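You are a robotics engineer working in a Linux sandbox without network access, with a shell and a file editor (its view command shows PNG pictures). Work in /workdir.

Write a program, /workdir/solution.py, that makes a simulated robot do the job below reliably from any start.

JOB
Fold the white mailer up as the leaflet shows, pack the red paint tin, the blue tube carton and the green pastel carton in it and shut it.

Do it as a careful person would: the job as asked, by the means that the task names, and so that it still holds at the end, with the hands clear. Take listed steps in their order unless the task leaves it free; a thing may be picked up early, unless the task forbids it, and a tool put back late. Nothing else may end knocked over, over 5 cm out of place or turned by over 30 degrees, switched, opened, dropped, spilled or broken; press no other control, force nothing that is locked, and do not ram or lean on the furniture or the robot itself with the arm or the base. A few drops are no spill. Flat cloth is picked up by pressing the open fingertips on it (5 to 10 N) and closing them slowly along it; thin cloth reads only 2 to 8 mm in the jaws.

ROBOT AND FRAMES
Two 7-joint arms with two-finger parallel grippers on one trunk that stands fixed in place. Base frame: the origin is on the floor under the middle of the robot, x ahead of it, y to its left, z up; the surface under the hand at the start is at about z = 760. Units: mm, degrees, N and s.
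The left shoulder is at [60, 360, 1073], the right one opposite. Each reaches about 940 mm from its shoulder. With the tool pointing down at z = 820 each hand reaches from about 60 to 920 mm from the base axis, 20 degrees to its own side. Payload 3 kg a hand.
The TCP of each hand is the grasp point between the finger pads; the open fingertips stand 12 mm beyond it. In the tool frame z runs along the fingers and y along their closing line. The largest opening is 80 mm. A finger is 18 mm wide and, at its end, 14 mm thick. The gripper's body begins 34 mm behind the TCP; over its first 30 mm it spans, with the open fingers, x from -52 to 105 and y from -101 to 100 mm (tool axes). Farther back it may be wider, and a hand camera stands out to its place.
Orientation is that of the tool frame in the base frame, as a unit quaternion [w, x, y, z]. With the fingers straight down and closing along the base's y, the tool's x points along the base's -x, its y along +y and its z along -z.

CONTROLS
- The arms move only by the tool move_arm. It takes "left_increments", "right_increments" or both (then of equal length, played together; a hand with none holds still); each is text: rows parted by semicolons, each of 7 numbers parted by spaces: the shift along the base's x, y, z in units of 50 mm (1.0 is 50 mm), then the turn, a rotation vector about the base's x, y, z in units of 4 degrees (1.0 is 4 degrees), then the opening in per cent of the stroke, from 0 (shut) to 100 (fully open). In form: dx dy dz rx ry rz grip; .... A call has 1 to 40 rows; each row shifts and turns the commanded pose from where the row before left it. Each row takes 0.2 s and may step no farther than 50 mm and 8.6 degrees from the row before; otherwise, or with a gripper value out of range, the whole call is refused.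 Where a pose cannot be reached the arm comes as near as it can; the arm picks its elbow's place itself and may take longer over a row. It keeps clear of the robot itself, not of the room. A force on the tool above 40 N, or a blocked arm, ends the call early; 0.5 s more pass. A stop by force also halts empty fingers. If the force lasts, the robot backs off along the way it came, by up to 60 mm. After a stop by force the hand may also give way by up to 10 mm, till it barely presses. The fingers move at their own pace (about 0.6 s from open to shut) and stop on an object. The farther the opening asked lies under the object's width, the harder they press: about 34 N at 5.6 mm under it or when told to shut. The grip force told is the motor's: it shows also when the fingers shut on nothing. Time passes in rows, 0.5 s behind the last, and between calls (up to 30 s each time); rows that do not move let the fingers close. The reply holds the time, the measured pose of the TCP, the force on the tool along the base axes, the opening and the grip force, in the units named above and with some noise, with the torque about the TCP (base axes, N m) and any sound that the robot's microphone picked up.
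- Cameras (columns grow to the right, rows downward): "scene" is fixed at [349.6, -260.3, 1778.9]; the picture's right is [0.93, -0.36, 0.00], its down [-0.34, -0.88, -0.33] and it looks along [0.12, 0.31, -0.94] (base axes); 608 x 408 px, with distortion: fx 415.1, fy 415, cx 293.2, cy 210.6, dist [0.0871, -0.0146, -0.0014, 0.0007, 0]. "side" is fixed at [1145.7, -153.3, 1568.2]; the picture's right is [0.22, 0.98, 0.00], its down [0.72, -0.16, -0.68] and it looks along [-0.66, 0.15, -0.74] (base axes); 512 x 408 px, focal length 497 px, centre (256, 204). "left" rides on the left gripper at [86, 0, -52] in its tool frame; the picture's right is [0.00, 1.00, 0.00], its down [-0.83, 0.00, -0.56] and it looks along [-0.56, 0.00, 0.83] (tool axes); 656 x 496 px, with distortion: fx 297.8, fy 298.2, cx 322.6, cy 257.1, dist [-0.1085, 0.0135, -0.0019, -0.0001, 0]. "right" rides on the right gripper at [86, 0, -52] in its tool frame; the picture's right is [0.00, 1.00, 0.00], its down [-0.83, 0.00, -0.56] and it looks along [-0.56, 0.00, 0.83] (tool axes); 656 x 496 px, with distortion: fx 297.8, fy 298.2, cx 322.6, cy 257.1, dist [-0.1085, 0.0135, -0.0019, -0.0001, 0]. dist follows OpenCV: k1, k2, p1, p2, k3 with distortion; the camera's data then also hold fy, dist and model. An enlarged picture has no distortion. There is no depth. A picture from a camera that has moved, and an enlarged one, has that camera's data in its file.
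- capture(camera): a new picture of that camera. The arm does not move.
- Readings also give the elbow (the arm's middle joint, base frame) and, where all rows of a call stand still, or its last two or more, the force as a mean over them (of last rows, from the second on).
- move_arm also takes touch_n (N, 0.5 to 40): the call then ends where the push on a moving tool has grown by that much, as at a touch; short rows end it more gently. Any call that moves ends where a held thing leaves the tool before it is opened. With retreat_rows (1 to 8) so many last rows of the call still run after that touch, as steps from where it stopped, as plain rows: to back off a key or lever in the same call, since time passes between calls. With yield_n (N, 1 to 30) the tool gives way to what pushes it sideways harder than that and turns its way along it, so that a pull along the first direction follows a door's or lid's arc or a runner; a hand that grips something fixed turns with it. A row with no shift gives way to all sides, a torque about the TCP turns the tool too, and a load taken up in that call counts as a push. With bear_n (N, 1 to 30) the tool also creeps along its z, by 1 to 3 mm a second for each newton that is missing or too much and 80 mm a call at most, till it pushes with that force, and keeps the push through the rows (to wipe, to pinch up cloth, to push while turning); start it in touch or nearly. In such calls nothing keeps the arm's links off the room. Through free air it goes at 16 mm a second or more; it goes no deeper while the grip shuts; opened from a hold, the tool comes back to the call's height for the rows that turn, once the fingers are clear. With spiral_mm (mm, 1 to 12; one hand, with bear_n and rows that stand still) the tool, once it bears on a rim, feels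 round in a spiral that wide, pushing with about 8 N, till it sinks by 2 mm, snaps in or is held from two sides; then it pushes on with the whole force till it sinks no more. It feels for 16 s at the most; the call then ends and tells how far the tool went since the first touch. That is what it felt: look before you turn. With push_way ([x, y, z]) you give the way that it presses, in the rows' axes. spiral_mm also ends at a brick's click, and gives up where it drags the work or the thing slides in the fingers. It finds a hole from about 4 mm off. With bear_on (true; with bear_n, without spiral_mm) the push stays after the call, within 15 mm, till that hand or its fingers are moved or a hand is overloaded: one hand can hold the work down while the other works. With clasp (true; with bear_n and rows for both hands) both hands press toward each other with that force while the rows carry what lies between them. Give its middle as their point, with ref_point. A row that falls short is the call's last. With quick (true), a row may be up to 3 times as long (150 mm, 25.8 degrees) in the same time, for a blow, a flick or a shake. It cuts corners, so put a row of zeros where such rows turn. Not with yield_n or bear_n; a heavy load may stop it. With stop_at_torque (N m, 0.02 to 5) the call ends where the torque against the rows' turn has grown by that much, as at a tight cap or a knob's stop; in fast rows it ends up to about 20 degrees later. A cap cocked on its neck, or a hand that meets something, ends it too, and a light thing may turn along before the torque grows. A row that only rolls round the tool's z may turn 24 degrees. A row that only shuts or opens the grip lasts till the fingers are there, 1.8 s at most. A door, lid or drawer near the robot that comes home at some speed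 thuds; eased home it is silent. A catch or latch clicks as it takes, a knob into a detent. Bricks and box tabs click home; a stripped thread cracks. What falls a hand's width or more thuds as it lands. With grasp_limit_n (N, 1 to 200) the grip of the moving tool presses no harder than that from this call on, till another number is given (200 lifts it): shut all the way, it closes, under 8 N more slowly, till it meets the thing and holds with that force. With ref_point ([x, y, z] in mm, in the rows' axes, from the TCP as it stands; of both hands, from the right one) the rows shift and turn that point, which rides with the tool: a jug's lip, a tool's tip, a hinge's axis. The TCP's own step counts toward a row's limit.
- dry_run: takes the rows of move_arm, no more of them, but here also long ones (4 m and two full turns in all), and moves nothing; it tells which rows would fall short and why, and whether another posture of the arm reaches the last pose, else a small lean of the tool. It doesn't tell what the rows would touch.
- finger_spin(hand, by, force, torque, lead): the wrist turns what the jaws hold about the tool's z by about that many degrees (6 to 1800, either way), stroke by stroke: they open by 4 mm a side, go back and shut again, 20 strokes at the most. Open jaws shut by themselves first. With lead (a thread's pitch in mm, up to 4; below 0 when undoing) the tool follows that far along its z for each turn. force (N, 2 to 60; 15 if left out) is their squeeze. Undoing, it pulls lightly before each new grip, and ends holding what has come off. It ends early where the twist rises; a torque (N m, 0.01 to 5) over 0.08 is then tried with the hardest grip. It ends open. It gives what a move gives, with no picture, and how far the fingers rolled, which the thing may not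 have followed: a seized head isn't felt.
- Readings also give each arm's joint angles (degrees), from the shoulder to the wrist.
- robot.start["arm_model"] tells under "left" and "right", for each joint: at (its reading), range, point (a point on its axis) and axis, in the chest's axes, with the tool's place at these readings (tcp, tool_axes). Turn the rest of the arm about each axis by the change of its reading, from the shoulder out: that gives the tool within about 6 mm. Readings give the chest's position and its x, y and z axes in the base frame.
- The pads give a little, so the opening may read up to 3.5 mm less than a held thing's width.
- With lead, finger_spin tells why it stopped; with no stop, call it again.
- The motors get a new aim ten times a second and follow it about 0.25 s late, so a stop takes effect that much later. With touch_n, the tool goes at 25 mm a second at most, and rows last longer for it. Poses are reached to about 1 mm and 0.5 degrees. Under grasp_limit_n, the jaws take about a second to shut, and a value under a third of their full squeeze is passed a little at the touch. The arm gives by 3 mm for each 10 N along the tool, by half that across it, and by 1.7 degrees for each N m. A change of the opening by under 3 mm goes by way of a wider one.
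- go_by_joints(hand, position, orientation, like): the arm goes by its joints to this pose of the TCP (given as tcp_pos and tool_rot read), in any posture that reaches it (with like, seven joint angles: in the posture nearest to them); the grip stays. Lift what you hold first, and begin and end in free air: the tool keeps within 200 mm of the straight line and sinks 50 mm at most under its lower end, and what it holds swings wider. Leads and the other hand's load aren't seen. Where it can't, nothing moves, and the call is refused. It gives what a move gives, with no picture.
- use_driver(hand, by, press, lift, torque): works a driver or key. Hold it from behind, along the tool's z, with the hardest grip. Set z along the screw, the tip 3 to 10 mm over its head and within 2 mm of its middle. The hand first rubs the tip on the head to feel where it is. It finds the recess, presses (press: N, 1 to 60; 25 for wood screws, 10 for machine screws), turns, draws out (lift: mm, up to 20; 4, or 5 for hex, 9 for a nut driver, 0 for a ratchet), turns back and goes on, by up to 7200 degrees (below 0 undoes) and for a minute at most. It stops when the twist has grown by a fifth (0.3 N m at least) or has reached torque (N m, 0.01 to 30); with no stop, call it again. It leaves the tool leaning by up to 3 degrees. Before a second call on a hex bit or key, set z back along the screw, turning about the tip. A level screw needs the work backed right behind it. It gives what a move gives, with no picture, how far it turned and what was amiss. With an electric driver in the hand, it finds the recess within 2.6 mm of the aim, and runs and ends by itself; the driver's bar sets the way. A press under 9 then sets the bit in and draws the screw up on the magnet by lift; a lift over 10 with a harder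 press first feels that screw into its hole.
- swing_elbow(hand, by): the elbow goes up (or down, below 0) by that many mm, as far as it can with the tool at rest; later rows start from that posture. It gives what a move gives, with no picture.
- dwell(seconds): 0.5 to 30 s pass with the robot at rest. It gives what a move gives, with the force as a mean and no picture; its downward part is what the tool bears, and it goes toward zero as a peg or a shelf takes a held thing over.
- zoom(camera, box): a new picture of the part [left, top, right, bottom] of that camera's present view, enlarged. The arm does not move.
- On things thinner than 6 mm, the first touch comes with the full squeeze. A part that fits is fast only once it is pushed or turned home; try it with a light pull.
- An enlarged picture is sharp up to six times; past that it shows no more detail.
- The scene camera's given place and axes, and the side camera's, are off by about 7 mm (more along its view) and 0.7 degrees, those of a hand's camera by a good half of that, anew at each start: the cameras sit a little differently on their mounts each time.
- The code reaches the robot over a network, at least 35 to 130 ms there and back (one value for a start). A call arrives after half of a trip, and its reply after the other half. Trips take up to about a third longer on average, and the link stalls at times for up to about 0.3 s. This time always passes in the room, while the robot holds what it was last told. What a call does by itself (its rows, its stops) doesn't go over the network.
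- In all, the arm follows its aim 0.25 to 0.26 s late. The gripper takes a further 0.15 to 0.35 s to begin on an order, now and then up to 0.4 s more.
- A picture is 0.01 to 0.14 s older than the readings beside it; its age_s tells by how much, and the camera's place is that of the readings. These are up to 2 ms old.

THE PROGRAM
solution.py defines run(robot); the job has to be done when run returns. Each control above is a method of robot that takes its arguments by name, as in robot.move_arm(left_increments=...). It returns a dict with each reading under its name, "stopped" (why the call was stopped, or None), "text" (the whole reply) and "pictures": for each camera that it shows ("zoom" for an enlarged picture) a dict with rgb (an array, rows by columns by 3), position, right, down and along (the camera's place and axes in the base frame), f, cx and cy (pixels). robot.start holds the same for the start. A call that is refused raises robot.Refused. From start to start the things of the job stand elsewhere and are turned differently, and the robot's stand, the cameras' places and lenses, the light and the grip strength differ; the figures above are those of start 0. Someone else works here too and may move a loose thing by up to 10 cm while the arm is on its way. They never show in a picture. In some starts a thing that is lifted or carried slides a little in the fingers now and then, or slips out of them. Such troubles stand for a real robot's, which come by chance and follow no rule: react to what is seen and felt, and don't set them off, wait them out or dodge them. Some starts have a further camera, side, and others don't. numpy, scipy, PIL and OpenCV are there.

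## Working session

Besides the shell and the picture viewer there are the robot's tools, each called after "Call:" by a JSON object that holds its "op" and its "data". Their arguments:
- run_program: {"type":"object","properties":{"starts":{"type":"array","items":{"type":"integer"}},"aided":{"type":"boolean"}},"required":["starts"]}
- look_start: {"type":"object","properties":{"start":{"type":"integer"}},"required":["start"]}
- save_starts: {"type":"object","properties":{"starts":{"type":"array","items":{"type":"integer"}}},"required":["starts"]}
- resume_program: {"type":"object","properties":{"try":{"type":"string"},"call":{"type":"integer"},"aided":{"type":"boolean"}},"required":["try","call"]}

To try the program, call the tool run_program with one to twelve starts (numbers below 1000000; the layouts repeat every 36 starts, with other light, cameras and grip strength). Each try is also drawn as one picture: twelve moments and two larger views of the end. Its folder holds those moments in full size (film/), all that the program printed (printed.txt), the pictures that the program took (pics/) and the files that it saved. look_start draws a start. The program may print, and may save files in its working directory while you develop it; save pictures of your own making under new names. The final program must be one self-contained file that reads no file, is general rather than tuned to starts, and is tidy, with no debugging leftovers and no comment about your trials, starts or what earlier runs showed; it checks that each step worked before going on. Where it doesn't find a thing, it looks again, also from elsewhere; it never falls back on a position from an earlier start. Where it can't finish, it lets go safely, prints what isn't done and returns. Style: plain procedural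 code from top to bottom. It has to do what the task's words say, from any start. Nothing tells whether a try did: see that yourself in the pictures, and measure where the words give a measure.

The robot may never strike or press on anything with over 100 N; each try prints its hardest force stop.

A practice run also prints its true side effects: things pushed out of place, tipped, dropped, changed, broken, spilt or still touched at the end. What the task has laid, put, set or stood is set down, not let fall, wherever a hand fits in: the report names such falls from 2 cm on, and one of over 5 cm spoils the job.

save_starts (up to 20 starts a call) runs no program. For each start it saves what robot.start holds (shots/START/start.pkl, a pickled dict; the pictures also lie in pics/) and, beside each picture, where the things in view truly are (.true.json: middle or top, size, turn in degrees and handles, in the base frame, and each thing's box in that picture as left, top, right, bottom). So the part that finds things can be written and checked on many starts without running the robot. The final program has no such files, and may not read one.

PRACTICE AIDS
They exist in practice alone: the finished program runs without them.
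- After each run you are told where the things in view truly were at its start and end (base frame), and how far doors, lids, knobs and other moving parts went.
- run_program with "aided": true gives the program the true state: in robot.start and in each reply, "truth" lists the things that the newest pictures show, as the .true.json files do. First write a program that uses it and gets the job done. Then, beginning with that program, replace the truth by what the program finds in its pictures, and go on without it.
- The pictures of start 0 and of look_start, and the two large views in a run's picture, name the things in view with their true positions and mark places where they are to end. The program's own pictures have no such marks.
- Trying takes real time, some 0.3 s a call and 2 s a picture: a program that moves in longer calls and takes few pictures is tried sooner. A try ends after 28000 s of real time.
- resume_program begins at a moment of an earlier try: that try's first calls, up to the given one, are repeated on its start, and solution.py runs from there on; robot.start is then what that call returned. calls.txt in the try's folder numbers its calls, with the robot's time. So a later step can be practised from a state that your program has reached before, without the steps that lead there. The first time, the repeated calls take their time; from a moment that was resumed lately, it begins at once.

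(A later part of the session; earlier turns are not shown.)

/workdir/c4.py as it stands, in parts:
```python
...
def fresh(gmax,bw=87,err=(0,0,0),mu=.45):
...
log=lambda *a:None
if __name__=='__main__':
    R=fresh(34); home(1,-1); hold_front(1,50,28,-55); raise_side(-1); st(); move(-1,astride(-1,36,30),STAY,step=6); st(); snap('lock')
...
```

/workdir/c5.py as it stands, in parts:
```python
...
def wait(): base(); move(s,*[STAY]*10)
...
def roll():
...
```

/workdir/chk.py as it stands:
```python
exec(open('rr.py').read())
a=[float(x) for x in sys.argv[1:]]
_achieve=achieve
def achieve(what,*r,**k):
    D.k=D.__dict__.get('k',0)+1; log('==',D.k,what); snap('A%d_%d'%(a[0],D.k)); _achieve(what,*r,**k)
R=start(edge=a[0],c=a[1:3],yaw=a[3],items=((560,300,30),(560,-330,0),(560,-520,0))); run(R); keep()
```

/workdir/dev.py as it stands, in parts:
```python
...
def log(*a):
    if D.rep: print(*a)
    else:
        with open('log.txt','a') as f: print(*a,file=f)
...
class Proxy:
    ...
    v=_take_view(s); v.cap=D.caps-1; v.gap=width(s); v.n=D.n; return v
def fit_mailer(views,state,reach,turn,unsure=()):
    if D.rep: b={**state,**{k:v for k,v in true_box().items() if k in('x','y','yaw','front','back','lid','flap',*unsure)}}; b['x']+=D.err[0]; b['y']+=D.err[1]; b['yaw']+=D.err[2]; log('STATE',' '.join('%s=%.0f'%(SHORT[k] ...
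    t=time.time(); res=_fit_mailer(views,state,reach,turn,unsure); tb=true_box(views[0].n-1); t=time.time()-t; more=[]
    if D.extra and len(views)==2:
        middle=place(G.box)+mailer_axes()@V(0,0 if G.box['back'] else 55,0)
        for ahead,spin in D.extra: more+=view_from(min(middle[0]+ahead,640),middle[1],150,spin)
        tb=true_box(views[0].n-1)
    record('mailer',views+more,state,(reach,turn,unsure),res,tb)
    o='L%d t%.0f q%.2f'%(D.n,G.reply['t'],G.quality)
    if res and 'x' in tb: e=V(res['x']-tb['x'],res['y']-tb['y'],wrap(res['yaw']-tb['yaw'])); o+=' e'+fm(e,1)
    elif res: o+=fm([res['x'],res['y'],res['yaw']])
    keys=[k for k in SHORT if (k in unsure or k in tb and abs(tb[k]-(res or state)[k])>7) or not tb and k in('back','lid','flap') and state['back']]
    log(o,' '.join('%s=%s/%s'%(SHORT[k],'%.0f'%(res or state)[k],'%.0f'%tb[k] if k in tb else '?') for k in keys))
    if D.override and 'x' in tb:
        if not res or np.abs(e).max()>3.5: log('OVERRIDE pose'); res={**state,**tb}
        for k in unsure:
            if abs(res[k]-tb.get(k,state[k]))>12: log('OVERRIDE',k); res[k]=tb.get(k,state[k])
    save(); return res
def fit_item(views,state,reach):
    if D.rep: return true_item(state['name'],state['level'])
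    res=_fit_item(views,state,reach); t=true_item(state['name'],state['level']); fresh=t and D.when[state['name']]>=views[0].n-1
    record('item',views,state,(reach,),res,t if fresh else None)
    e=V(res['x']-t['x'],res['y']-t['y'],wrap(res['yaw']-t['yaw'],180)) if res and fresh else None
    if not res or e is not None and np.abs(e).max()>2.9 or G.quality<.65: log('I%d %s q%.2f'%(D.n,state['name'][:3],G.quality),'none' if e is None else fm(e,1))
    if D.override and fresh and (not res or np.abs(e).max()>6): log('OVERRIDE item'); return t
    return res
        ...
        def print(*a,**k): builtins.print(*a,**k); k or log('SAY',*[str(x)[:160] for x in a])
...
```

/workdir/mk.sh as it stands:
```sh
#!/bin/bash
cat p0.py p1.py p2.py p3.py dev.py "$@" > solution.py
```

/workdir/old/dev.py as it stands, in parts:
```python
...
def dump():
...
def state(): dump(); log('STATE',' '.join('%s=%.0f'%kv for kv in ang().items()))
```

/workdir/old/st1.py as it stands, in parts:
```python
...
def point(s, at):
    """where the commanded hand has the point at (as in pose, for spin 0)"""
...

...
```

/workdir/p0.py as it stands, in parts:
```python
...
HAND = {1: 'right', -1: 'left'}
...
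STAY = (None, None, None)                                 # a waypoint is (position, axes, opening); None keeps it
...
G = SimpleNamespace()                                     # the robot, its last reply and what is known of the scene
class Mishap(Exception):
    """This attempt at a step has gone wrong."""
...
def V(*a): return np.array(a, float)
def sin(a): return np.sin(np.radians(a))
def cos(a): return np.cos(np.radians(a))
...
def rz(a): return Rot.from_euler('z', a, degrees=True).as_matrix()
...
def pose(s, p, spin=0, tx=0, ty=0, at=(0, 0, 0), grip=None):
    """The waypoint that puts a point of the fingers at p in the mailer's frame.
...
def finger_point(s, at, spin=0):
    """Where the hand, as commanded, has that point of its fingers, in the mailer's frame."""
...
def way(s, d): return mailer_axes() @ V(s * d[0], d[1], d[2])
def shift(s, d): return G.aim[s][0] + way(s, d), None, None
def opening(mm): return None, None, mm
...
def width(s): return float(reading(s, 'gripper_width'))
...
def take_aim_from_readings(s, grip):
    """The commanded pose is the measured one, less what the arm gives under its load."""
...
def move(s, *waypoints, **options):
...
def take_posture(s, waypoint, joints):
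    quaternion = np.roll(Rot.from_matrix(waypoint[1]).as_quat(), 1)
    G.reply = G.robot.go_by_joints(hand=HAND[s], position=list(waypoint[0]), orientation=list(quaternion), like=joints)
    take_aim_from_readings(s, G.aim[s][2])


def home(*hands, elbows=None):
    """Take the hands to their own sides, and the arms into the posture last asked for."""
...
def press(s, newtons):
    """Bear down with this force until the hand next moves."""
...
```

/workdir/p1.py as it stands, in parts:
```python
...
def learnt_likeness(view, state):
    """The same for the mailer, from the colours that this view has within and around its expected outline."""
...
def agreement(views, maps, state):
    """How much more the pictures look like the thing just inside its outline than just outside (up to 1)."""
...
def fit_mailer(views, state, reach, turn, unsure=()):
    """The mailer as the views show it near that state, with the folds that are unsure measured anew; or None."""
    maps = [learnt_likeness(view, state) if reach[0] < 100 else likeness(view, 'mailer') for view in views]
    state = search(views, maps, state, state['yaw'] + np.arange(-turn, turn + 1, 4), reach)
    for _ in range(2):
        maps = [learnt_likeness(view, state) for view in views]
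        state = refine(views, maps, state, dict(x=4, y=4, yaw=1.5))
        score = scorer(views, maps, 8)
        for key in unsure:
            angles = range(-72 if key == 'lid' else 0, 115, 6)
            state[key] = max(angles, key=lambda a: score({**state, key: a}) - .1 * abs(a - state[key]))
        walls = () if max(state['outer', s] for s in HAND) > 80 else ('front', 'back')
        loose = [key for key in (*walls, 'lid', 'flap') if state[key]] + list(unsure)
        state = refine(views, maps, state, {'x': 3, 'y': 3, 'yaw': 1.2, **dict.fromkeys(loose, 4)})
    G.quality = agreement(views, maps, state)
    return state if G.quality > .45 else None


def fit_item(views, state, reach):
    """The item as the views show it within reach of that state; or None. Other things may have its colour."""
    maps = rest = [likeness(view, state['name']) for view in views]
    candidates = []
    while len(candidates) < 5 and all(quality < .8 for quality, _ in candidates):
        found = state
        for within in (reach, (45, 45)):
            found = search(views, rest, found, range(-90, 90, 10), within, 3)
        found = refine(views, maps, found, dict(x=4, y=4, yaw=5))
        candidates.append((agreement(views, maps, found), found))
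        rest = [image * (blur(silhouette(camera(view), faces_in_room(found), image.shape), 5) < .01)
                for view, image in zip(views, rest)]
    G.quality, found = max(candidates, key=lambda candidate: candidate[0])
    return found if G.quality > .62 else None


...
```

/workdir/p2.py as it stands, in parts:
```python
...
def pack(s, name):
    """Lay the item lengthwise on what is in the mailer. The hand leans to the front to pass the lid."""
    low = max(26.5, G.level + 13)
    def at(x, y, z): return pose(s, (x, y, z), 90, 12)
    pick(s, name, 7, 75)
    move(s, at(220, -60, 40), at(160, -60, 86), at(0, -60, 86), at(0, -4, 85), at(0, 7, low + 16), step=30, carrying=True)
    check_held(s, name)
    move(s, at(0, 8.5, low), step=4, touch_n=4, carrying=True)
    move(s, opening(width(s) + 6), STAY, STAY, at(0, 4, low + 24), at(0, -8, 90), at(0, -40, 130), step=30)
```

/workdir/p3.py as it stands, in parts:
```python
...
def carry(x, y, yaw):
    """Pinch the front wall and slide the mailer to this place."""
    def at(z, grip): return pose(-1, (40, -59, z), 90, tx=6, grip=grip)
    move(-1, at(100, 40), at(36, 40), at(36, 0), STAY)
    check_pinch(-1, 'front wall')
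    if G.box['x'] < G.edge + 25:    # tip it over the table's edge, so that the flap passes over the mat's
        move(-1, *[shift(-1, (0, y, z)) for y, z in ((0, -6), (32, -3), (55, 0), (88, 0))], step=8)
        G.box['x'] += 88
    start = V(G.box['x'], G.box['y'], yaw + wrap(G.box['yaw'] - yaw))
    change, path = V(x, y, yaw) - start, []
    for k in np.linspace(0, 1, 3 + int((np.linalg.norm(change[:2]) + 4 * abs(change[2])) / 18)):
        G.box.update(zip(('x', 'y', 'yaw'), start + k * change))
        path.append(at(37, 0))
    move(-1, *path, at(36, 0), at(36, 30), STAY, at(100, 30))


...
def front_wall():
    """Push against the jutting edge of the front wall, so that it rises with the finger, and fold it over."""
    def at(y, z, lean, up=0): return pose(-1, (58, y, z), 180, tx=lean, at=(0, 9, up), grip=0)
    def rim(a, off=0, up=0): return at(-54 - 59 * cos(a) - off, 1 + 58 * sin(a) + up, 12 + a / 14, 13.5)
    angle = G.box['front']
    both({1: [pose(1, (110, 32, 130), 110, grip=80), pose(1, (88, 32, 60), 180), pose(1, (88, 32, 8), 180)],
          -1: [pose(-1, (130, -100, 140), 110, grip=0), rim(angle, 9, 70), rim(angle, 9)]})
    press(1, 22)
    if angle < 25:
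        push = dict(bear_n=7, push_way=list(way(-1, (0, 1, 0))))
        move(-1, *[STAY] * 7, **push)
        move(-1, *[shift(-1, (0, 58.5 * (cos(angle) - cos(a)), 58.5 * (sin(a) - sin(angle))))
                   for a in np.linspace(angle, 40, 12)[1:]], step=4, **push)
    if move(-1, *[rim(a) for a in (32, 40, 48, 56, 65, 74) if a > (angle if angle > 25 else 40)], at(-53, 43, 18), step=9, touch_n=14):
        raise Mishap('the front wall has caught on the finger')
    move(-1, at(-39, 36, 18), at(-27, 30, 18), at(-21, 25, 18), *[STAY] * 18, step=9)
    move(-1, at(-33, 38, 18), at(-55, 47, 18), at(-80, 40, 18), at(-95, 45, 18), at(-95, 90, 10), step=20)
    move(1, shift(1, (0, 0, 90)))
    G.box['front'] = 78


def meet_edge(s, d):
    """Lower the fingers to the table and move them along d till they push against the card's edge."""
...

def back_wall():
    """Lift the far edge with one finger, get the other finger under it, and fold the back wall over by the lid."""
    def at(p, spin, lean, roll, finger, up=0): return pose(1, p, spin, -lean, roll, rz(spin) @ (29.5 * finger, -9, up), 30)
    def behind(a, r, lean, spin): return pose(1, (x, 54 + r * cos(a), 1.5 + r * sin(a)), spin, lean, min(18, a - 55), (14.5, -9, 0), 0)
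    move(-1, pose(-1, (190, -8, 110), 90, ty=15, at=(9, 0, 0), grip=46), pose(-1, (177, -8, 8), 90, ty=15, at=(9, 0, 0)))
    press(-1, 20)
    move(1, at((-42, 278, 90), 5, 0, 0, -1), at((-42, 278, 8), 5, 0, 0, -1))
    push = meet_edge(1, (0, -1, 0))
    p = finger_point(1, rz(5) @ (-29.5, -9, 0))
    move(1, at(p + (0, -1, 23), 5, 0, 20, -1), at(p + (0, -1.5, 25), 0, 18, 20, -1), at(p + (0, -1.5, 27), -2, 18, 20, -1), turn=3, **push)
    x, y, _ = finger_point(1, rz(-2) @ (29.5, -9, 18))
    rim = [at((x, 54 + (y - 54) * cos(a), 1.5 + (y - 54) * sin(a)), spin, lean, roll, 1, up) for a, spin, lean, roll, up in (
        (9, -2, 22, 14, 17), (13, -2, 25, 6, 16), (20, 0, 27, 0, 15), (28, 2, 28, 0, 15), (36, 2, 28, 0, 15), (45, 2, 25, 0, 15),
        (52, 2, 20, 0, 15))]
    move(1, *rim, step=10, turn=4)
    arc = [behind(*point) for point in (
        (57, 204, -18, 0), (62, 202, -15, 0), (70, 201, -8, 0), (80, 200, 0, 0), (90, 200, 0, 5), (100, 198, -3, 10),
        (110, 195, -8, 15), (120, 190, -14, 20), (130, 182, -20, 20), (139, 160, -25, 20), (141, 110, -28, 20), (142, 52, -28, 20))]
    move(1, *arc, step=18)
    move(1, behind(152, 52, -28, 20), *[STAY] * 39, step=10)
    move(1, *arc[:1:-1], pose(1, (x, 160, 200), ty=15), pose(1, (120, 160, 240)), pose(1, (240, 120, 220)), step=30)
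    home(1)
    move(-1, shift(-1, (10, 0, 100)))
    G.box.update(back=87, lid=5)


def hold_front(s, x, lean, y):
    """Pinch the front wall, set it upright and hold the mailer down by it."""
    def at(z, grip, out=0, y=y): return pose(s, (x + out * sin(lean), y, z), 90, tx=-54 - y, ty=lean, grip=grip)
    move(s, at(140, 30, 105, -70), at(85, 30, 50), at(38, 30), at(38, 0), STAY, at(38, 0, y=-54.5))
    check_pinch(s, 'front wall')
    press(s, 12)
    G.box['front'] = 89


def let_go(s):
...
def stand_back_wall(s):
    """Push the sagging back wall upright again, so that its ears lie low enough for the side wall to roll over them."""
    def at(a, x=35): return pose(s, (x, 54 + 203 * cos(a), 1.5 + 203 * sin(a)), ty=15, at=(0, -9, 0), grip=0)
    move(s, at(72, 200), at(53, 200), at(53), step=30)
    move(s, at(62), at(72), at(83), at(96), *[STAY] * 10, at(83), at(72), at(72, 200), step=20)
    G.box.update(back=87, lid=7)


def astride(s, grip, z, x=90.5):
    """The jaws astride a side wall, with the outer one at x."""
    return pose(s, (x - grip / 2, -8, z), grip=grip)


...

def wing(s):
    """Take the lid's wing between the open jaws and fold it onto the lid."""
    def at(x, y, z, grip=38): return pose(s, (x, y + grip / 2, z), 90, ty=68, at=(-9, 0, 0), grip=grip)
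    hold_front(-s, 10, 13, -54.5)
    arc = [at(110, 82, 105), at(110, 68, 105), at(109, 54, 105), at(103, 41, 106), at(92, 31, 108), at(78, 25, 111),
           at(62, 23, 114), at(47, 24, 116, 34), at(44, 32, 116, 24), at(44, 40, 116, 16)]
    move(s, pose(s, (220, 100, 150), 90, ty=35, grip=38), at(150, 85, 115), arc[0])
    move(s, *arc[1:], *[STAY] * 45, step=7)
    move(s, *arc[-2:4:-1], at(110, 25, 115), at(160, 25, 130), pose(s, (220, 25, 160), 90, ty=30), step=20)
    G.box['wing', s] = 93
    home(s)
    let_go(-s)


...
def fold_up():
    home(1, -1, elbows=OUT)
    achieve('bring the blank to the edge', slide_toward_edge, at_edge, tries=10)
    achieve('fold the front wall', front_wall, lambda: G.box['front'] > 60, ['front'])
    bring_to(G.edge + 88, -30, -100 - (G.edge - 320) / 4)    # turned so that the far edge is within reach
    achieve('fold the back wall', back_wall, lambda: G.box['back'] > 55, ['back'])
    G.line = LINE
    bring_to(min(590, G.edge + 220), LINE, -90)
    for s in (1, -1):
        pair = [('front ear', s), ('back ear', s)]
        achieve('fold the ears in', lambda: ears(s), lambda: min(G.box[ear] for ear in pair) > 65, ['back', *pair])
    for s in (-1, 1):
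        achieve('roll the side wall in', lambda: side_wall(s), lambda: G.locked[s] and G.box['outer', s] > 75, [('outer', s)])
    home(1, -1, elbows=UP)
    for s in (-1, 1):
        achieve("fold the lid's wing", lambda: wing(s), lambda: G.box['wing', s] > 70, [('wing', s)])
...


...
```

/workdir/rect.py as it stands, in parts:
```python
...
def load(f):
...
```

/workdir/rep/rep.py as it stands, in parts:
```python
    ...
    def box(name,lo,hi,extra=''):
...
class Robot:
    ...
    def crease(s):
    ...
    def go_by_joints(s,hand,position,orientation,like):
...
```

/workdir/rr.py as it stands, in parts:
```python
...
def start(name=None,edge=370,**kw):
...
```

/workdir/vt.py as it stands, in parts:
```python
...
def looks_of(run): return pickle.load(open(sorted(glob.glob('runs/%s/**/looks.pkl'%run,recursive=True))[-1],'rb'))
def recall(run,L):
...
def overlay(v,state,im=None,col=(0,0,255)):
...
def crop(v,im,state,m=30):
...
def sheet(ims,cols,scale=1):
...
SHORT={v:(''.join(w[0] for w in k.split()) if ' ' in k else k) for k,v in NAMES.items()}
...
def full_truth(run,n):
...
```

```bash
cd /workdir; cat > t7.py <<'E'
from vt import *
run=sys.argv[1]; LS=[L for L in looks_of(run) if L['kind']=='mailer']; L=LS[int(sys.argv[2])]; views=recall(run,L)
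st=full_truth(run,L['n']); print(L['n'],{SHORT.get(k,k):round(v) for k,v in st.items() if k!='name' and abs(v)>1})
print({SHORT.get(k,k):round(v) for k,v in L['state'].items() if k!='name' and abs(v)>1})
ims=[]
for v in views[:4]:
    m=learnt_likeness(v,L['state']); ims+=[crop(v,overlay(v,st),st),crop(v,(m*255).astype(np.uint8),st)]
sheet(ims,4,1)
E
python3 t7.py 036_start13 -4
```

```text
391 {'fw': 91, 'bw': 91, 'rfe': 90, 'lfe': 90, 'rbe': 90, 'lbe': 90, 'llw': 93, 'row': 90, 'low': 90, 'rwt': 88, 'lwt': 88, 'riw': 91, 'liw': 91, 'x': 591, 'y': 80, 'yaw': -92}
{'fw': 89, 'bw': 87, 'rfe': 92, 'lfe': 107, 'rbe': 91, 'lbe': 100, 'llw': 93, 'row': 92, 'low': 95, 'rwt': 88, 'lwt': 88, 'riw': 92, 'liw': 92, 'x': 590, 'y': 82, 'yaw': -91}
```

View /workdir/v/o.png

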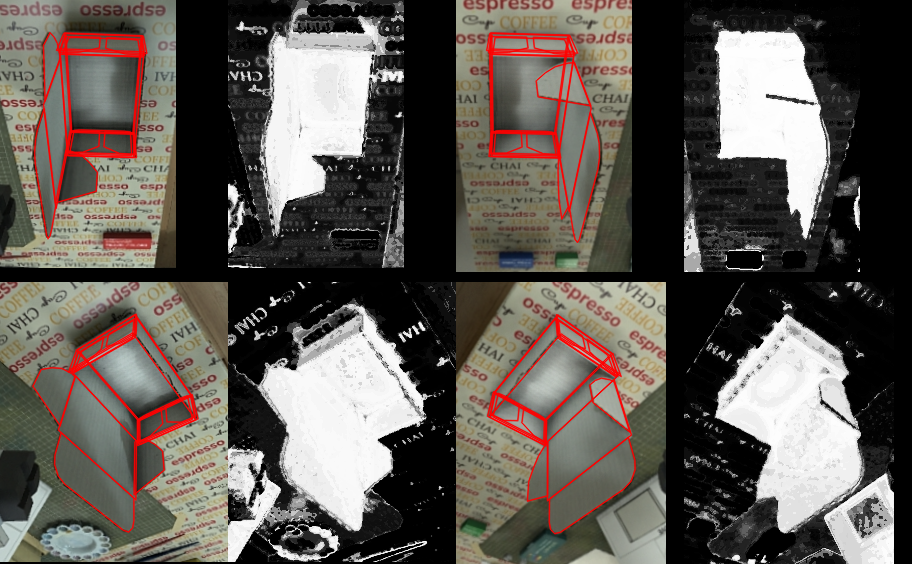

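```bash
cd /workdir; cat > t8.py <<'E'
from vt import *
run=sys.argv[1]; LS=[L for L in looks_of(run) if L['kind']=='mailer']
for k in map(int,sys.argv[2:]):
    L=LS[k]; views=recall(run,L); st=full_truth(run,L['n']); maps=[learnt_likeness(v,L['state']) for v in views]
    print(L['n'],'truth q%.2f'%agreement(views,maps,st),'state q%.2f'%agreement(views,maps,L['state']),'lid %.1f flap %.1f'%(L['state']['lid'],L['state']['flap']),'true lid %.1f flap %.1f'%(st['lid'],st['flap']),'res',L['res'] and ['%.1f'%L['res'][k] for k in('back','lid','flap')])
E
python3 t8.py 036_start13 -7 -6 -5 -4; python3 t8.py 036_start16 -9 -8 -7 -6 -5
```

```text
296 truth q0.74 state q0.73 lid 1.0 flap 0.0 true lid 0.3 flap 1.0 res ['66.0', '1.0', '0.0']
332 truth q0.61 state q0.44 lid 7.0 flap 0.0 true lid 0.7 flap 1.0 res ['87.0', '0.0', '0.0']
365 truth q0.64 state q0.55 lid 0.0 flap 0.0 true lid 0.6 flap 1.0 res ['87.0', '0.0', '0.0']
391 truth q0.64 state q0.39 lid 0.0 flap 0.0 true lid -0.9 flap 1.0 res None
215 truth q0.74 state q0.59 lid 3.5 flap 0.0 true lid 0.2 flap 1.1 res ['66.0', '0.5', '0.0']
251 truth q0.67 state q0.49 lid 7.0 flap 0.0 true lid 1.0 flap 1.4 res ['87.0', '-1.0', '0.0']
285 truth q0.74 state q0.65 lid -1.0 flap 0.0 true lid 0.7 flap 1.3 res ['87.0', '0.0', '0.0']
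313 truth q0.69 state q0.52 lid 0.0 flap 0.0 true lid -0.5 flap 1.2 res ['87.0', '0.0', '0.0']
335 truth q0.69 state q0.51 lid 0.0 flap 0.0 true lid -1.0 flap 1.1 res ['87.0', '0.0', '0.0']
```

```bash
cd /workdir; python3 - <<'E'
import sys,glob,pickle,numpy as np
def sh(k): k=k.replace('white mailer ',''); return ''.join(w[0] for w in k.split()) if ' ' in k else k
for run in sorted(glob.glob('runs/036*')):
    D=pickle.load(open(sorted(glob.glob(run+'/**/dump.pkl',recursive=True))[-1],'rb')); last={}; o=[]
    for i,d in enumerate(D):
        last.update({sh(t['name']):t for t in d.get('truth',[])})
        if d['tag']=='back_ear' and D[i-1]['tag']!='back_ear':
            c='r' if d['hands'][0]==1 else 'l'; o.append('%s be%.0f fe%.0f bw%.0f'%(c,last[c+'be']['now'],last[c+'fe']['now'],last['bw']['now']))
        if d['tag']=='press' and D[i-1]['tag']=='hold_front':
            m=[t for t in D[i-1]['truth'] if t['name']=='white mailer']
            if m: e=d['R'].T@(m[0]['centre']-d['c']); o.append('(%.0f %.0f)'%(e[0],e[1]))
    print(run[9:],*o)
E
```

```text
start12 (-0 -0) r be-8 fe-1 bw80 (1 -1) l be-8 fe-1 bw68 (1 -0) (1 -1) (2 1) (1 -0) (1 0)
start13 (-1 -1) r be-9 fe-0 bw80 (-2 -2) l be-9 fe-0 bw68 (1 0) (1 1) (2 1)
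start16 (1 1) r be-10 fe-0 bw81 (1 -0) l be-10 fe-0 bw69 (3 -0) (-0 -0) (1 0) (0 -1) (0 -2)
start22 (-2 -1) r be-6 fe-0 bw79 (-0 1) l be-6 fe-0 bw66 (-0 -1) (-2 -0) (-1 0)
start26 (-1 1) r be-8 fe-1 bw79 (1 1) l be-8 fe-1 bw68 (-0 2) (0 1)
start28 (-1 2) r be-1 fe-0 bw79 (0 -1) l be-1 fe-0 bw67 (0 1) (-0 0) (-1 -1)
start3 (-1 -2) r be-8 fe-1 bw79 (-2 -2) l be-8 fe-1 bw68 (1 2) (-0 -1) (-0 -1) (1 -1) (-0 0)
start31 (-2 -1) r be-6 fe-0 bw79 (-0 0) l be-5 fe-0 bw67 (1 1) (-1 -0) (-0 1) (-0 -2) (-0 -1)
start35 (0 -3) r be-12 fe-0 bw82 (0 1) l be-12 fe-0 bw70 (2 0) (-0 -0) (-0 2) (1 1) (1 -2)
start8 (5 11) r be-6 fe-1 bw74 (-9 16) l be-6 fe-1 bw71
```

```bash
cd /workdir; python3 - <<'E'
import sys,glob,pickle,numpy as np
f=lambda v:'('+' '.join('%.0f'%x for x in v).replace('-0','0')+')'
for run in sorted(glob.glob('runs/03[2-6]*')):
    fs=sorted(glob.glob(run+'/**/dump.pkl',recursive=True))
    if not fs: continue
    D=pickle.load(open(fs[-1],'rb')); o=[]; n=0
    for i,d in enumerate(D):
        if d['tag']=='pick' and i+1<len(D) and D[i+1]['tag'] in('park','pack'): n+=1
        if d['stopped'] and 'left the tool' in d['stopped'] and d['tag'] in('pick','park','pack'):
            h='right' if d['hands'][0]==1 else 'left'; j=i-1
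            o.append('#%d(lift %d) %s dt%.1f moved%.0f z%.0f'%(d['n'],n,d['tag'],d['t']-D[j]['t'],np.linalg.norm(np.subtract(d[h+'_tcp_pos'],D[j][h+'_tcp_pos'])),d[h+'_tcp_pos'][2]-772))
    print(run[5:],n,*o,end=' | ')
E
ls runs/035_start6; cat runs/035_start6/*.txt | grep -i -m5 "fell\|drop\|slip" | cut -c1-200
```

```text
032_start0 0 | 033_start1 0 | 033_start13 0 | 033_start16 0 | 033_start28 0 | 033_start3 0 | 033_start33 0 | 033_start6 0 | 033_start8 0 | 034_start1 7 #376(lift 5) pack dt2.2 moved104 z33 | 034_start28 2 | 034_start3 0 | 034_start6 2 | 035_start13 3 | 035_start16 2 | 035_start22 3 | 035_start28 2 | 035_start3 2 | 035_start6 8 #391(lift 4) pack dt4.6 moved459 z85 #420(lift 5) pack dt1.9 moved54 z83 #452(lift 6) pack dt2.6 moved167 z85 | 036_start12 6 | 036_start13 3 | 036_start16 5 | 036_start22 4 #41(lift 2) park dt2.5 moved87 z29 | 036_start26 2 | 036_start28 2 | 036_start3 5 | 036_start31 6 | 036_start35 6 | 036_start8 2 | calls.txt
dump.pkl
film
film.png
log.txt
looks.pkl
pics
printed.txt
solution.py
SAY Packing the blue tube carton: what the hand held slipped out
SAY Packing the blue tube carton: what the hand held slipped out
SAY Packing the blue tube carton: what the hand held slipped out
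Packing the blue tube carton: what the hand held slipped out
Packing the blue tube carton: what the hand held slipped out
```

```bash
cd /workdir; python3 dv.py 035_start6 389 392 btc p | cut -c1-160; python3 dv.py 035_start6 418 421 btc p| cut -c1-160;  python3 dv.py 035_start6 450 453 btc p| cut -c1-160; python3 dv.py 035_start6 482 490 btc p| cut -c1-160; python3 dv.py 034_start1 375 377 btc,gpc,rpt p| cut -c1-160
```

```text
389pick: (502 -27 9)-87/0 r(502 -28 6) F(0 0 -1) w41.1
390pick: (503 -27 31)-87/0 r(503 -28 29) F(1 1 -2) w41.1
391pack: (162 -50 8)1/0 r(49 -61 85) F(-1 0 0) w0.0 STOPn row 21 (right hand): the held thing left the tool; the commanded
392back_off: (162 -50 8)1/0 l(249 -61 188) F(-1 0 -1) w79.9
418pick: (162 -52 9)1/0 r(161 -51 7) F(0 0 0) w41.1
419pick: (162 -52 32)1/0 r(161 -51 30) F(0 0 -1) w41.1
420pack: (207 -56 8)-0/0 r(161 -60 84) F(0 1 0) w0.2 STOPn row 8 (right hand): the held thing left the tool; the commanded 
421back_off: (207 -56 8)-0/0 l(248 -61 188) F(0 0 -1) w79.9
450pick: (207 -59 8)-0/0 r(207 -59 8) F(0 1 0) w41.1
451pick: (208 -58 30)-0/0 r(208 -59 29) F(0 0 0) w41.1
452pack: (135 -64 8)1/0 r(50 -61 85) F(-1 0 0) w0.0 STOPn row 11 (right hand): the held thing left the tool; the commanded
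453back_off: (135 -64 8)1/0 l(248 -61 188) F(0 -1 0) w79.9
482pack: (0 8 35)-0/12 r(0 8 33) F(0 0 0) w41.3
483pack: (0 8 29)-1/0 r(0 -41 130) F(1 0 0) w47.0
484in_box: (0 8 29)-1/0 r(0 -20 170) F(0 0 0) w80.0
485in_box: (0 8 29)-1/0
486home: (0 8 29)-1/0 r(251 -38 188) F(-1 -1 0) w80.0 l(248 -60 188) F(0 0 1) w79.9
487home: (0 8 29)-1/0 r(251 -39 188) F(0 0 0) w80.0
488home: (0 8 29)-1/0 l(248 -61 188) F(0 0 0) w79.9
489pack_all: (0 8 29)-1/0 r(151 -14 328) F(0 1 1) w80.0 l(149 -27 327) F(0 0 0) w79.9
490pack_all: (0 8 29)-1/0
375pick: (392 -145 28)91/0 (389 6 8)-89/0 (0 7 12)-180/0 r(392 -145 30) F(0 1 0) w41.2
376pack: (362 -132 8)106/0 (389 6 8)-89/0 (0 7 12)-180/0 r(298 -100 33) F(0 0 1) w0.0 STOPn row 8 (right hand): the held thing left the tool; the commanded 
377back_off: (362 -132 8)106/0 (389 6 8)-89/0 (0 7 12)-180/0 l(260 -11 187) F(-1 0 0) w80.0
```

```bash
cd /workdir; mkdir -p bak/036; cp p0.py p1.py p2.py p3.py dev.py bak/036/; python3 - <<'E'
def sub(f,*pairs):
    s=open(f).read()
    for a,b in pairs:
        assert s.count(a)==1,(f,a,s.count(a)); s=s.replace(a,b)
    open(f,'w').write(s)
sub('p0.py',('''    quaternion = np.roll(Rot.from_matrix(waypoint[1]).as_quat(), 1)
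    G.reply = G.robot.go_by_joints(hand=HAND[s], position=list(waypoint[0]), orientation=list(quaternion), like=joints)
    take_aim_from_readings(s, G.aim[s][2])
''','''    """Go to the waypoint in the posture nearest to these joint angles. A way isn't always found at the first asking."""
    quaternion = np.roll(Rot.from_matrix(waypoint[1]).as_quat(), 1)
    for _ in range(6):
        try:
            G.reply = G.robot.go_by_joints(hand=HAND[s], position=list(waypoint[0]), orientation=list(quaternion), like=joints)
            return take_aim_from_readings(s, G.aim[s][2])
        except G.robot.Refused:
            move(s, (G.aim[s][0] + (0, 0, 12), None, None))
    raise Mishap('the arm finds no way into its posture')
'''))
sub('p1.py',('''        loose = [key for key in (*walls, 'lid', 'flap') if state[key]] + list(unsure)
''','''        loose = [key for key in (*walls, 'flap') if state[key]] + ['lid'] * (state['back'] > 0) + list(unsure)
'''),('''    G.quality = agreement(views, maps, state)
    return state if G.quality > .45 else None
''','''    return state if agreement(views, maps, state) > .42 else None
'''),('''    G.quality, found = max(candidates, key=lambda candidate: candidate[0])
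    return found if G.quality > .62 else None
''','''    quality, found = max(candidates, key=lambda candidate: candidate[0])
    return found if quality > .6 else None
'''))
sub('dev.py',('''def fit_mailer(views,state,reach,turn,unsure=()):
''','''_agreement=agreement
def agreement(*a):
    q=_agreement(*a); G.quality=max(G.quality,q); return q
def fit_mailer(views,state,reach,turn,unsure=()):
    G.quality=0
'''),('''def fit_item(views,state,reach):
''','''def fit_item(views,state,reach):
    G.quality=0
'''))
sub('p2.py',('''    move(s, at(220, -60, 40), at(160, -60, 86), at(0, -60, 86), at(0, -4, 85), at(0, 7, low + 16), step=30, carrying=True)
''','''    move(s, at(230, -20, 40), at(170, -5, 98), at(0, -5, 98), at(0, 7, low + 16), step=35, carrying=True)
'''))
sub('p3.py',
("at(100, 40), at(36, 40), at(36, 0)","at(100, 46), at(36, 46), at(36, 0)"),
("pose(-1, (58, y, z), 180","pose(-1, (62, y, z), 180"),
("pose(1, (110, 32, 130), 110, grip=80), pose(1, (88, 32, 60), 180), pose(1, (88, 32, 8), 180)","pose(1, (116, 32, 130), 110, grip=80), pose(1, (94, 32, 60), 180), pose(1, (94, 32, 8), 180)"),
("at(140, 30, 105, -70), at(85, 30, 50), at(38, 30), at(38, 0)","at(140, 46, 105, -70), at(85, 46, 50), at(38, 46), at(38, 0)"),
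("at(47, 24, 116, 34), at(44, 32, 116, 24), at(44, 40, 116, 16)]","at(47, 24, 116, 34), at(44, 32, 116, 24), at(44, 42, 116, 13)]"),
("lambda: G.box['front'] > 60","lambda: G.box['front'] > 73"),
("lambda: G.box['back'] > 55","lambda: G.box['back'] > 81"))
s=open('p3.py').read()
a=s.index('def back_wall():'); b=s.index('def hold_front(')
s=s[:a]+'''def lift_far_edge():
    """Lift the flap's edge with one finger, get the other finger under it, and raise it half way. Gives that finger's x."""
    def at(p, spin, lean, roll, finger, up=0): return pose(1, p, spin, -lean, roll, rz(spin) @ (29.5 * finger, -9, up), 30)
    move(1, at((-42, 278, 90), 5, 0, 0, -1), at((-42, 278, 8), 5, 0, 0, -1))
    push = meet_edge(1, (0, -1, 0))
    p = finger_point(1, rz(5) @ (-29.5, -9, 0))
    move(1, at(p + (0, -1, 23), 5, 0, 20, -1), at(p + (0, -1.5, 25), 0, 18, 20, -1), at(p + (0, -1.5, 27), -2, 18, 20, -1), turn=3, **push)
    x, y, _ = finger_point(1, rz(-2) @ (29.5, -9, 18))
    rim = [at((x, 54 + (y - 54) * cos(a), 1.5 + (y - 54) * sin(a)), spin, lean, roll, 1, up) for a, spin, lean, roll, up in (
        (9, -2, 22, 14, 17), (13, -2, 25, 6, 16), (20, 0, 27, 0, 15), (28, 2, 28, 0, 15), (36, 2, 28, 0, 15), (45, 2, 25, 0, 15),
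        (52, 2, 20, 0, 15))]
    move(1, *rim, step=10, turn=4)
    return x


def back_wall():
    """Hold the blank down at its side, and fold the back wall over by the lid."""
    def behind(a, r, lean, spin=0):
        return pose(1, (x, 54 + r * cos(a), 1.5 + r * sin(a)), spin, lean, np.clip(a - 55, 0, 18), (14.5, -9, 0), 0)
    move(-1, pose(-1, (190, -8, 110), 90, ty=15, at=(9, 0, 0), grip=46), pose(-1, (177, -8, 8), 90, ty=15, at=(9, 0, 0)))
    press(-1, 20)
    if G.box['back'] < 12:
        x, angle = lift_far_edge(), 52
    else:
        x, angle = 15, G.box['back'] - 5
        move(1, behind(angle + 15, 270, -20), behind(angle - 3, 240, -20))
    arc = [(10, 208, -28), (20, 208, -28), (30, 208, -28), (40, 207, -26), (48, 206, -22), (57, 204, -18), (62, 202, -15), (70, 201, -8),
           (80, 200, 0), (90, 200, 0, 5), (100, 198, -3, 10), (110, 195, -8, 15), (120, 190, -14, 20), (130, 182, -20, 20),
           (139, 160, -25, 20), (141, 110, -28, 20), (142, 53, -28, 20)]
    move(1, *[behind(*point) for point in arc if point[0] > angle - 4], step=18)
    move(1, behind(156, 53, -28, 20), *[STAY] * 78, step=10)
    move(1, *[behind(*point) for point in arc[:6:-1]], pose(1, (x, 160, 200), ty=15), pose(1, (120, 160, 240)), pose(1, (240, 120, 220)), step=30)
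    home(1)
    move(-1, shift(-1, (10, 0, 100)))
    G.box.update(back=87, lid=2)


'''+s[b:]
a=s.index('def astride('); b=s.index('def wing(s)')
s=s[:a]+'''def astride(s, grip, z, x=90.5, lean=0):
    """The jaws astride a side wall, with the outer one's tip at x."""
    return pose(s, (x, -8, z), ty=lean, at=(grip / 2, 0, 0), grip=grip)


def lift_side_edge(s):
    """Lift the side's edge as was done with the flap's. Gives the finger's y."""
    def at(p, spin, lean, roll, finger, up=0): return pose(s, p, 90 + spin, roll, lean, rz(spin) @ (-9, 29.5 * finger, up), 30)
    def rim(a, lean, roll, up): return at((88 + (x - 88) * cos(a), y, 1.5 + (x - 88) * sin(a)), -2, lean, roll, -1, up)
    move(s, at((220, 29, 80), 5, 0, 0, 1), at((220, 29, 8), 5, 0, 0, 1))
    push = meet_edge(s, (-1, 0, 0))
    p = finger_point(s, rz(5) @ (-9, 29.5, 0), 90)
    move(s, at(p + (-1, 0, 20), 5, 0, 18, 1), at(p + (-2, 0, 23), 0, 16, 18, 1), at(p + (-2.5, 0, 25), -2, 16, 18, 1), turn=3, **push)
    x, y, _ = finger_point(s, rz(-2) @ (-9, -29.5, 17), 90)
    move(s, rim(13, 22, 14, 17), rim(16, 27, 9, 16), rim(21, 34, 4, 16), rim(29, 40, 0, 17), rim(40, 40, 0, 18), step=8, turn=4)
    return y


def roll_side(s):
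    """Stand the outer wall up and roll the inner wall over it, ending with the jaws astride the two."""
    def up(a, r, roll, lean): return pose(s, (89.7 + r * cos(a), y, 1.5 + r * sin(a)), 90, roll, lean, (-9, -14.5, 0), 0)
    def over(a, spin, grip, y=-10, roll=0):
        p = V(88.2 - 46 * sin(a), y, 60.6 + 46 * cos(a)) + 1.5 * V(cos(a), 0, sin(a))
        return pose(s, p, spin, roll, 10, (-(grip / 2 + 14.5) * cos(spin) - 9 * sin(spin), 0, 0), grip)
    angle, y = G.box['outer', s], -30
    if G.box['inner', s]:    # it has been rolled, and has sprung half open
        move(s, *[astride(s, *point) for point in ((70, 110, 200, 45), (70, 32, 170, 45), (70, 34, 130, 45), (70, 46, 108, 45),
                                                   (70, 50, 90.5, 40), (60, 50, 90.5, 20), (48, 50), (48, 38))], step=12, turn=5)
        return
    if angle < 12:
        y = lift_side_edge(s)
    else:
        move(s, up(angle + 15, 190, 0, 40), up(angle - 3, 150, 0, 40), up(angle - 3, 112, 0, 40), step=15)
    move(s, up(48, 106, 5, 36), up(58, 106, 10, 27), up(68, 107, 18, 19), up(80, 107, 18, 14),
         over(0, 90, 0, y + 14, 18), over(25, 90, 0, y + 14, 18), over(35, 45, 0, -14, 10), over(40, 0, 0), step=10)
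    G.box.update({('top', s): 46, ('inner', s): 50})
    move(s, over(45, 0, 48), over(65, 0, 48), astride(s, 48, 70), astride(s, 48, 50), astride(s, 48, 38), step=8)


def lock_side(s):
    """Squeeze the side wall together, then push it down with a light grip till its two tabs click into their slots."""
    G.clicks = 0
    move(s, astride(s, 36, 30), astride(s, 34, 22), STAY, step=6)
    for push in (18, 22, 26):
        move(s, astride(s, 24, 22), STAY, astride(s, 16, 22), STAY, astride(s, 0, 22, 85.2), *[STAY] * 4, step=6, grasp_limit_n=200)
        for _ in range(4):
            if width(s) > 10.5:    # the tabs drag on the floor: rock them free
                move(s, astride(s, 0, 22, 85.2, 5), astride(s, 0, 22, 85.2), STAY, STAY, turn=2)
        if not 7 < width(s) < 12:
            continue
        move(s, *[STAY] * 14, bear_n=push, push_way=[0, 0, -1], grasp_limit_n=10)
        if G.clicks:
            move(s, opening(14), STAY)
            move(s, *[STAY] * 8, bear_n=16, push_way=[0, 0, -1])
            G.box.update({('outer', s): 90, ('top', s): 88, ('inner', s): 92, ('front ear', s): 90, ('back ear', s): 90, 'back': 89, 'lid': 0})
            break
    move(s, opening(30), STAY, shift(s, (0, 0, 70)), shift(s, (60, -50, 100)), grasp_limit_n=200)
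    return G.clicks > 0


def side_wall(s):
    hold_front(-s, 50, 28, -55)
    if not G.locked[-s]:
        stand_back_wall(s)
    roll_side(s)
    G.locked[s] = lock_side(s)
    home(s)
    let_go(-s)


'''+s[b:]
s=s.replace("G.box.update(back=87, lid=7)","G.box.update(back=87, lid=1)")
open('p3.py','w').write(s)
E
python3 dv.py 036_start35 150 156 bw,lid p | cut -c1-120; python3 dv.py 036_start35 243 248 low,lwt p | cut -c1-120
```

```text
150home: - 3 r(176 159 188) F(0 1 0) w0.1 l(290 -23 188) F(0 1 0) w46.2
151fold_up: 87 3 r(94 11 327) F(0 0 1) w79.6 l(185 -95 327) F(-1 0 0) w79.9
152fold_up: 87 3
153fold_up: 87 3
154fold_up: - 3 r(122 -63 329) F(0 -1 0) w79.6 l(154 -177 331) F(0 0 0) w79.9
155fold_up: - 3
156fold_up: - 3
243meet_edge: 0 -0 l(225 -2 1) F(3 0 0) w30.1
244meet_edge: 0 -0 l(224 -1 1) F(4 1 0) w30.0
245raise_side: 5 7 l(217 -1 15) F(4 2 1) w30.1
246raise_side: 26 16 l(177 -5 61) F(3 0 0) w30.0
247raise_side: 90 23 l(74 -11 94) F(2 0 1) w0.2
248raise_side: 90 94 l(66 -9 39) F(0 1 2) w47.8
```

```bash
cd /workdir; sed -i "s/    G.box.update({('top', s): 46, ('inner', s): 50})/    G.box.update({('outer', s): 50, ('top', s): 46, ('inner', s): 50})/" p3.py
(python3 chk.py 370 513 66 -82 > /tmp/chk.log 2>&1 &) 
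cat > c6.py <<'E'
os_=__import__('os'); os_.environ['TAB']='59.9'
exec(open('c4.py').read().split("if __name__")[0])
s=-1
for o,t,i in ((51,46,49),(45,40,58),(58,50,45),(47,7,0),(30,5,0),(15,3,0)):
  for de in (-4,4):
    R=fresh(20,mu=.3)
    for n,a in zip(('left outer wall','left wall top','left inner wall'),(o,t,i)):
        k=R.J.index(n); R.d.qpos[R.qa[k]]=np.radians(a); R.mx[k]=a/.62+12 if a else 0; R.rest[k]=a
    R.crease(); mujoco.mj_forward(R.m,R.d); R.wait(.5)
    G.box.update({('outer',s):o+de,('top',s):46*(i>0),('inner',s):50*(i>0)})
    home(1,-1); hold_front(1,50,28,-55); print('\n',o,t,i,de,end=': ')
    try:
        roll_side(s); st(); move(s, astride(s, 36, 30), astride(s, 34, 22), STAY, step=6); move(s, astride(s, 24, 22), STAY, astride(s, 16, 22), STAY, astride(s, 0, 22, 85.2), *[STAY] * 4, step=6); st()
    except Mishap as e: print('M',e)
E
python3 c6.py; sleep 100; ./wr /tmp/chk.log | tail -8 | cut -c1-600
```

```text
 51 46 49 -4:  bw87 fw90 o88 t61 i65 w48.2 F(1 0 2) |  bw87 fw90 o90 t71 i110 w9.2 F(-2 -1 3) | 
 51 46 49 4:  bw87 fw90 o88 t61 i65 w48.2 F(1 0 2) |  bw87 fw90 o90 t71 i110 w9.2 F(-2 -1 3) | 
 45 40 58 -4:  bw87 fw90 o88 t51 i75 w48.2 F(1 0 2) |  bw87 fw89 o90 t69 i112 w9.2 F(-2 -1 1) | 
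 45 40 58 4:  bw87 fw90 o88 t51 i75 w48.2 F(1 0 2) |  bw87 fw89 o90 t69 i112 w9.2 F(-2 -1 1) | 
 58 50 45 -4:  bw87 fw90 o88 t66 i59 w48.1 F(1 0 1) |  bw87 fw90 o90 t71 i109 w9.2 F(-3 -1 3) | 
 58 50 45 4:  bw87 fw90 o88 t66 i59 w48.1 F(1 0 1) |  bw87 fw90 o90 t71 i109 w9.2 F(-3 -1 3) | 
 47 7 0 -4:  bw87 fw89 o90 t105 i14 w48.0 F(-0 -0 3) |  bw87 fw89 o90 t71 i109 w9.2 F(1 -2 7) | 
 47 7 0 4:  bw87 fw89 o90 t105 i14 w48.0 F(-0 -0 3) |  bw87 fw89 o90 t71 i109 w9.2 F(-2 -1 4) | 
 30 5 0 -4:  bw87 fw89 o90 t105 i14 w48.0 F(-0 -0 3) |  bw87 fw89 o90 t71 i109 w9.2 F(-2 -1 5) | 
 30 5 0 4:  bw87 fw89 o90 t105 i14 w48.0 F(-0 -0 3) |  bw87 fw89 o90 t71 i109 w9.2 F(1 -2 7) | 
 15 3 0 -4:  bw88 fw89 o90 t105 i14 w48.0 F(-0 -0 3) |  bw88 fw89 o90 t71 i109 w9.2 F(1 -1 6) | 
 15 3 0 4:  bw87 fw89 o15 t3 i15 w48.0 F(0 0 0) |  bw87 fw89 o15 t3 i15 w2.8 F(-2 0 0) | Traceback (most recent call last):
  File "<stdin>", line 16, in <module>
NameError: name 'last' is not defined. Did you mean: 'list'?
```

```bash
cd /workdir; sed -i "s/up(angle - 3, 150, 0, 40), up(angle - 3, 112, 0, 40)/up(angle - 7, 150, 0, 40), up(angle - 7, 112, 0, 40)/" p3.py; sleep 60; pgrep -f chk.py; wc /tmp/chk.log; tail -5 /tmp/chk.log | cut -c1-300
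```

```text
 129  658 5596 /tmp/chk.log
#379 shut r:padP>lid:12 
STATE fw=83 bw=91 lid=51 tf=65 lfe=91 lbe=90 llw=99 low=90 lwt=90 liw=90 rfe=90 rbe=91 rlw=99 row=90 rwt=90 riw=90
#407 shut r:padP>lid:12 
STATE fw=83 bw=91 lid=51 tf=65 lfe=91 lbe=90 llw=99 low=90 lwt=90 liw=90 rfe=90 rbe=91 rlw=99 row=90 rwt=90 riw=90
Stopped: could not shut the lid. Not done: shut it.
```

```bash
cd /workdir; ./wr /tmp/chk.log | tail -2 | cut -c1-900; grep -c . /tmp/chk.log; grep "^STATE" /tmp/chk.log | sed -n '5p;7p' | cut -c1-200; grep -i "trying\|STOP" /tmp/chk.log | cut -c1-100 | head
```

```text
STATE fw=83 bw=91 lid=51 tf=65 lfe=91 lbe=90 llw=99 low=90 lwt=90 liw=90 rfe=90 rbe=91 rlw=99 row=90 rwt=90 riw=90
pick r:padfP>btc:34; pick r:padfN>btc:34; park r:padfP>btc:34; park r:padfN>btc:34; pick l:padfP>rpt:34; pick l:padfN>rpt:34; park l:padfP>rpt:34; park l:padfN>rpt:34; back_ear r:block>rlw:16; back_ear l:body>llw:1; back_ear l:block>llw:20; front_ear w:near>hb-w6:28; stand_back_wall r:body>rlw:5; roll_side l:body>tf:2; roll_side w:near>hb-blk:28; roll_side w:near>hb-w6:36; lock_side w:near>hb-w6:34; lock_side l:padfP>low:36; lock_side l:padfN>liw:36; lock_side l:body>lwt:17; roll_side w:near>blk-hb:28; roll_side w:near>w6-hb:36; lock_side w:near>w6-hb:34; lock_side r:padfN>row:35; lock_side r:padfP>riw:36; lock_side r:body>rwt:17; wing r:body>lid:3; wing l:body>lid:3; tuck_flap r:padfP>tf:50; tuck_flap r:padfN>tf:54; tuck_flap r:finP>tf:31; tuck_flap r:body>tf:47; pack l:padfP>rpt:34; pack l:padfN>rpt:34; pack l:body>fw:3; pack r:padfP>btc:34; pack r:padfN>btc:34; pick r:padfP>gpc:34; pi
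129
STATE fw=81
STATE fw=77 bw=84
Stopped: could not shut the lid. Not done: shut it.
```

```bash
cd /workdir; python3 - <<'E'
import pickle
P={k:[round(x) for x in pickle.load(open('shots/%d/start.pkl'%k,'rb'))['left_tcp_pos']] for k in (33,2,4)}
open('s2.py','w').write('''D.override=False
_P=%r
def which():
    return next((k for k,p in _P.items() if np.abs(V(*p)-G.robot.start['left_tcp_pos']).max()<1.5),None)
_ls,_mv=lock_side,move
def lock_side(s):
    if which()==33 and not D.__dict__.get('f1'):
        D.f1=1; log('SAY inject no lock'); move(s, astride(s, 36, 30), STAY, step=6); move(s, opening(40), STAY, shift(s, (0, 0, 70)), shift(s, (60, -50, 100))); return False
    return _ls(s)
def move(s,*w,**k):
    if which()==2 and len(w)==79 and not D.__dict__.get('f2'): D.f2=1; log('SAY inject weak back fold'); return
    if which()==4 and k.get('grasp_limit_n')==200 and k.get('step')==6: k['grasp_limit_n']=15
    return _mv(s,*w,**k)
'''%P); print(P)
E
./mk.sh s2.py; python3 -c "import solution"
```

```text
{33: [663, 33, 1039], 2: [644, 122, 1087], 4: [597, 304, 1080]}
```

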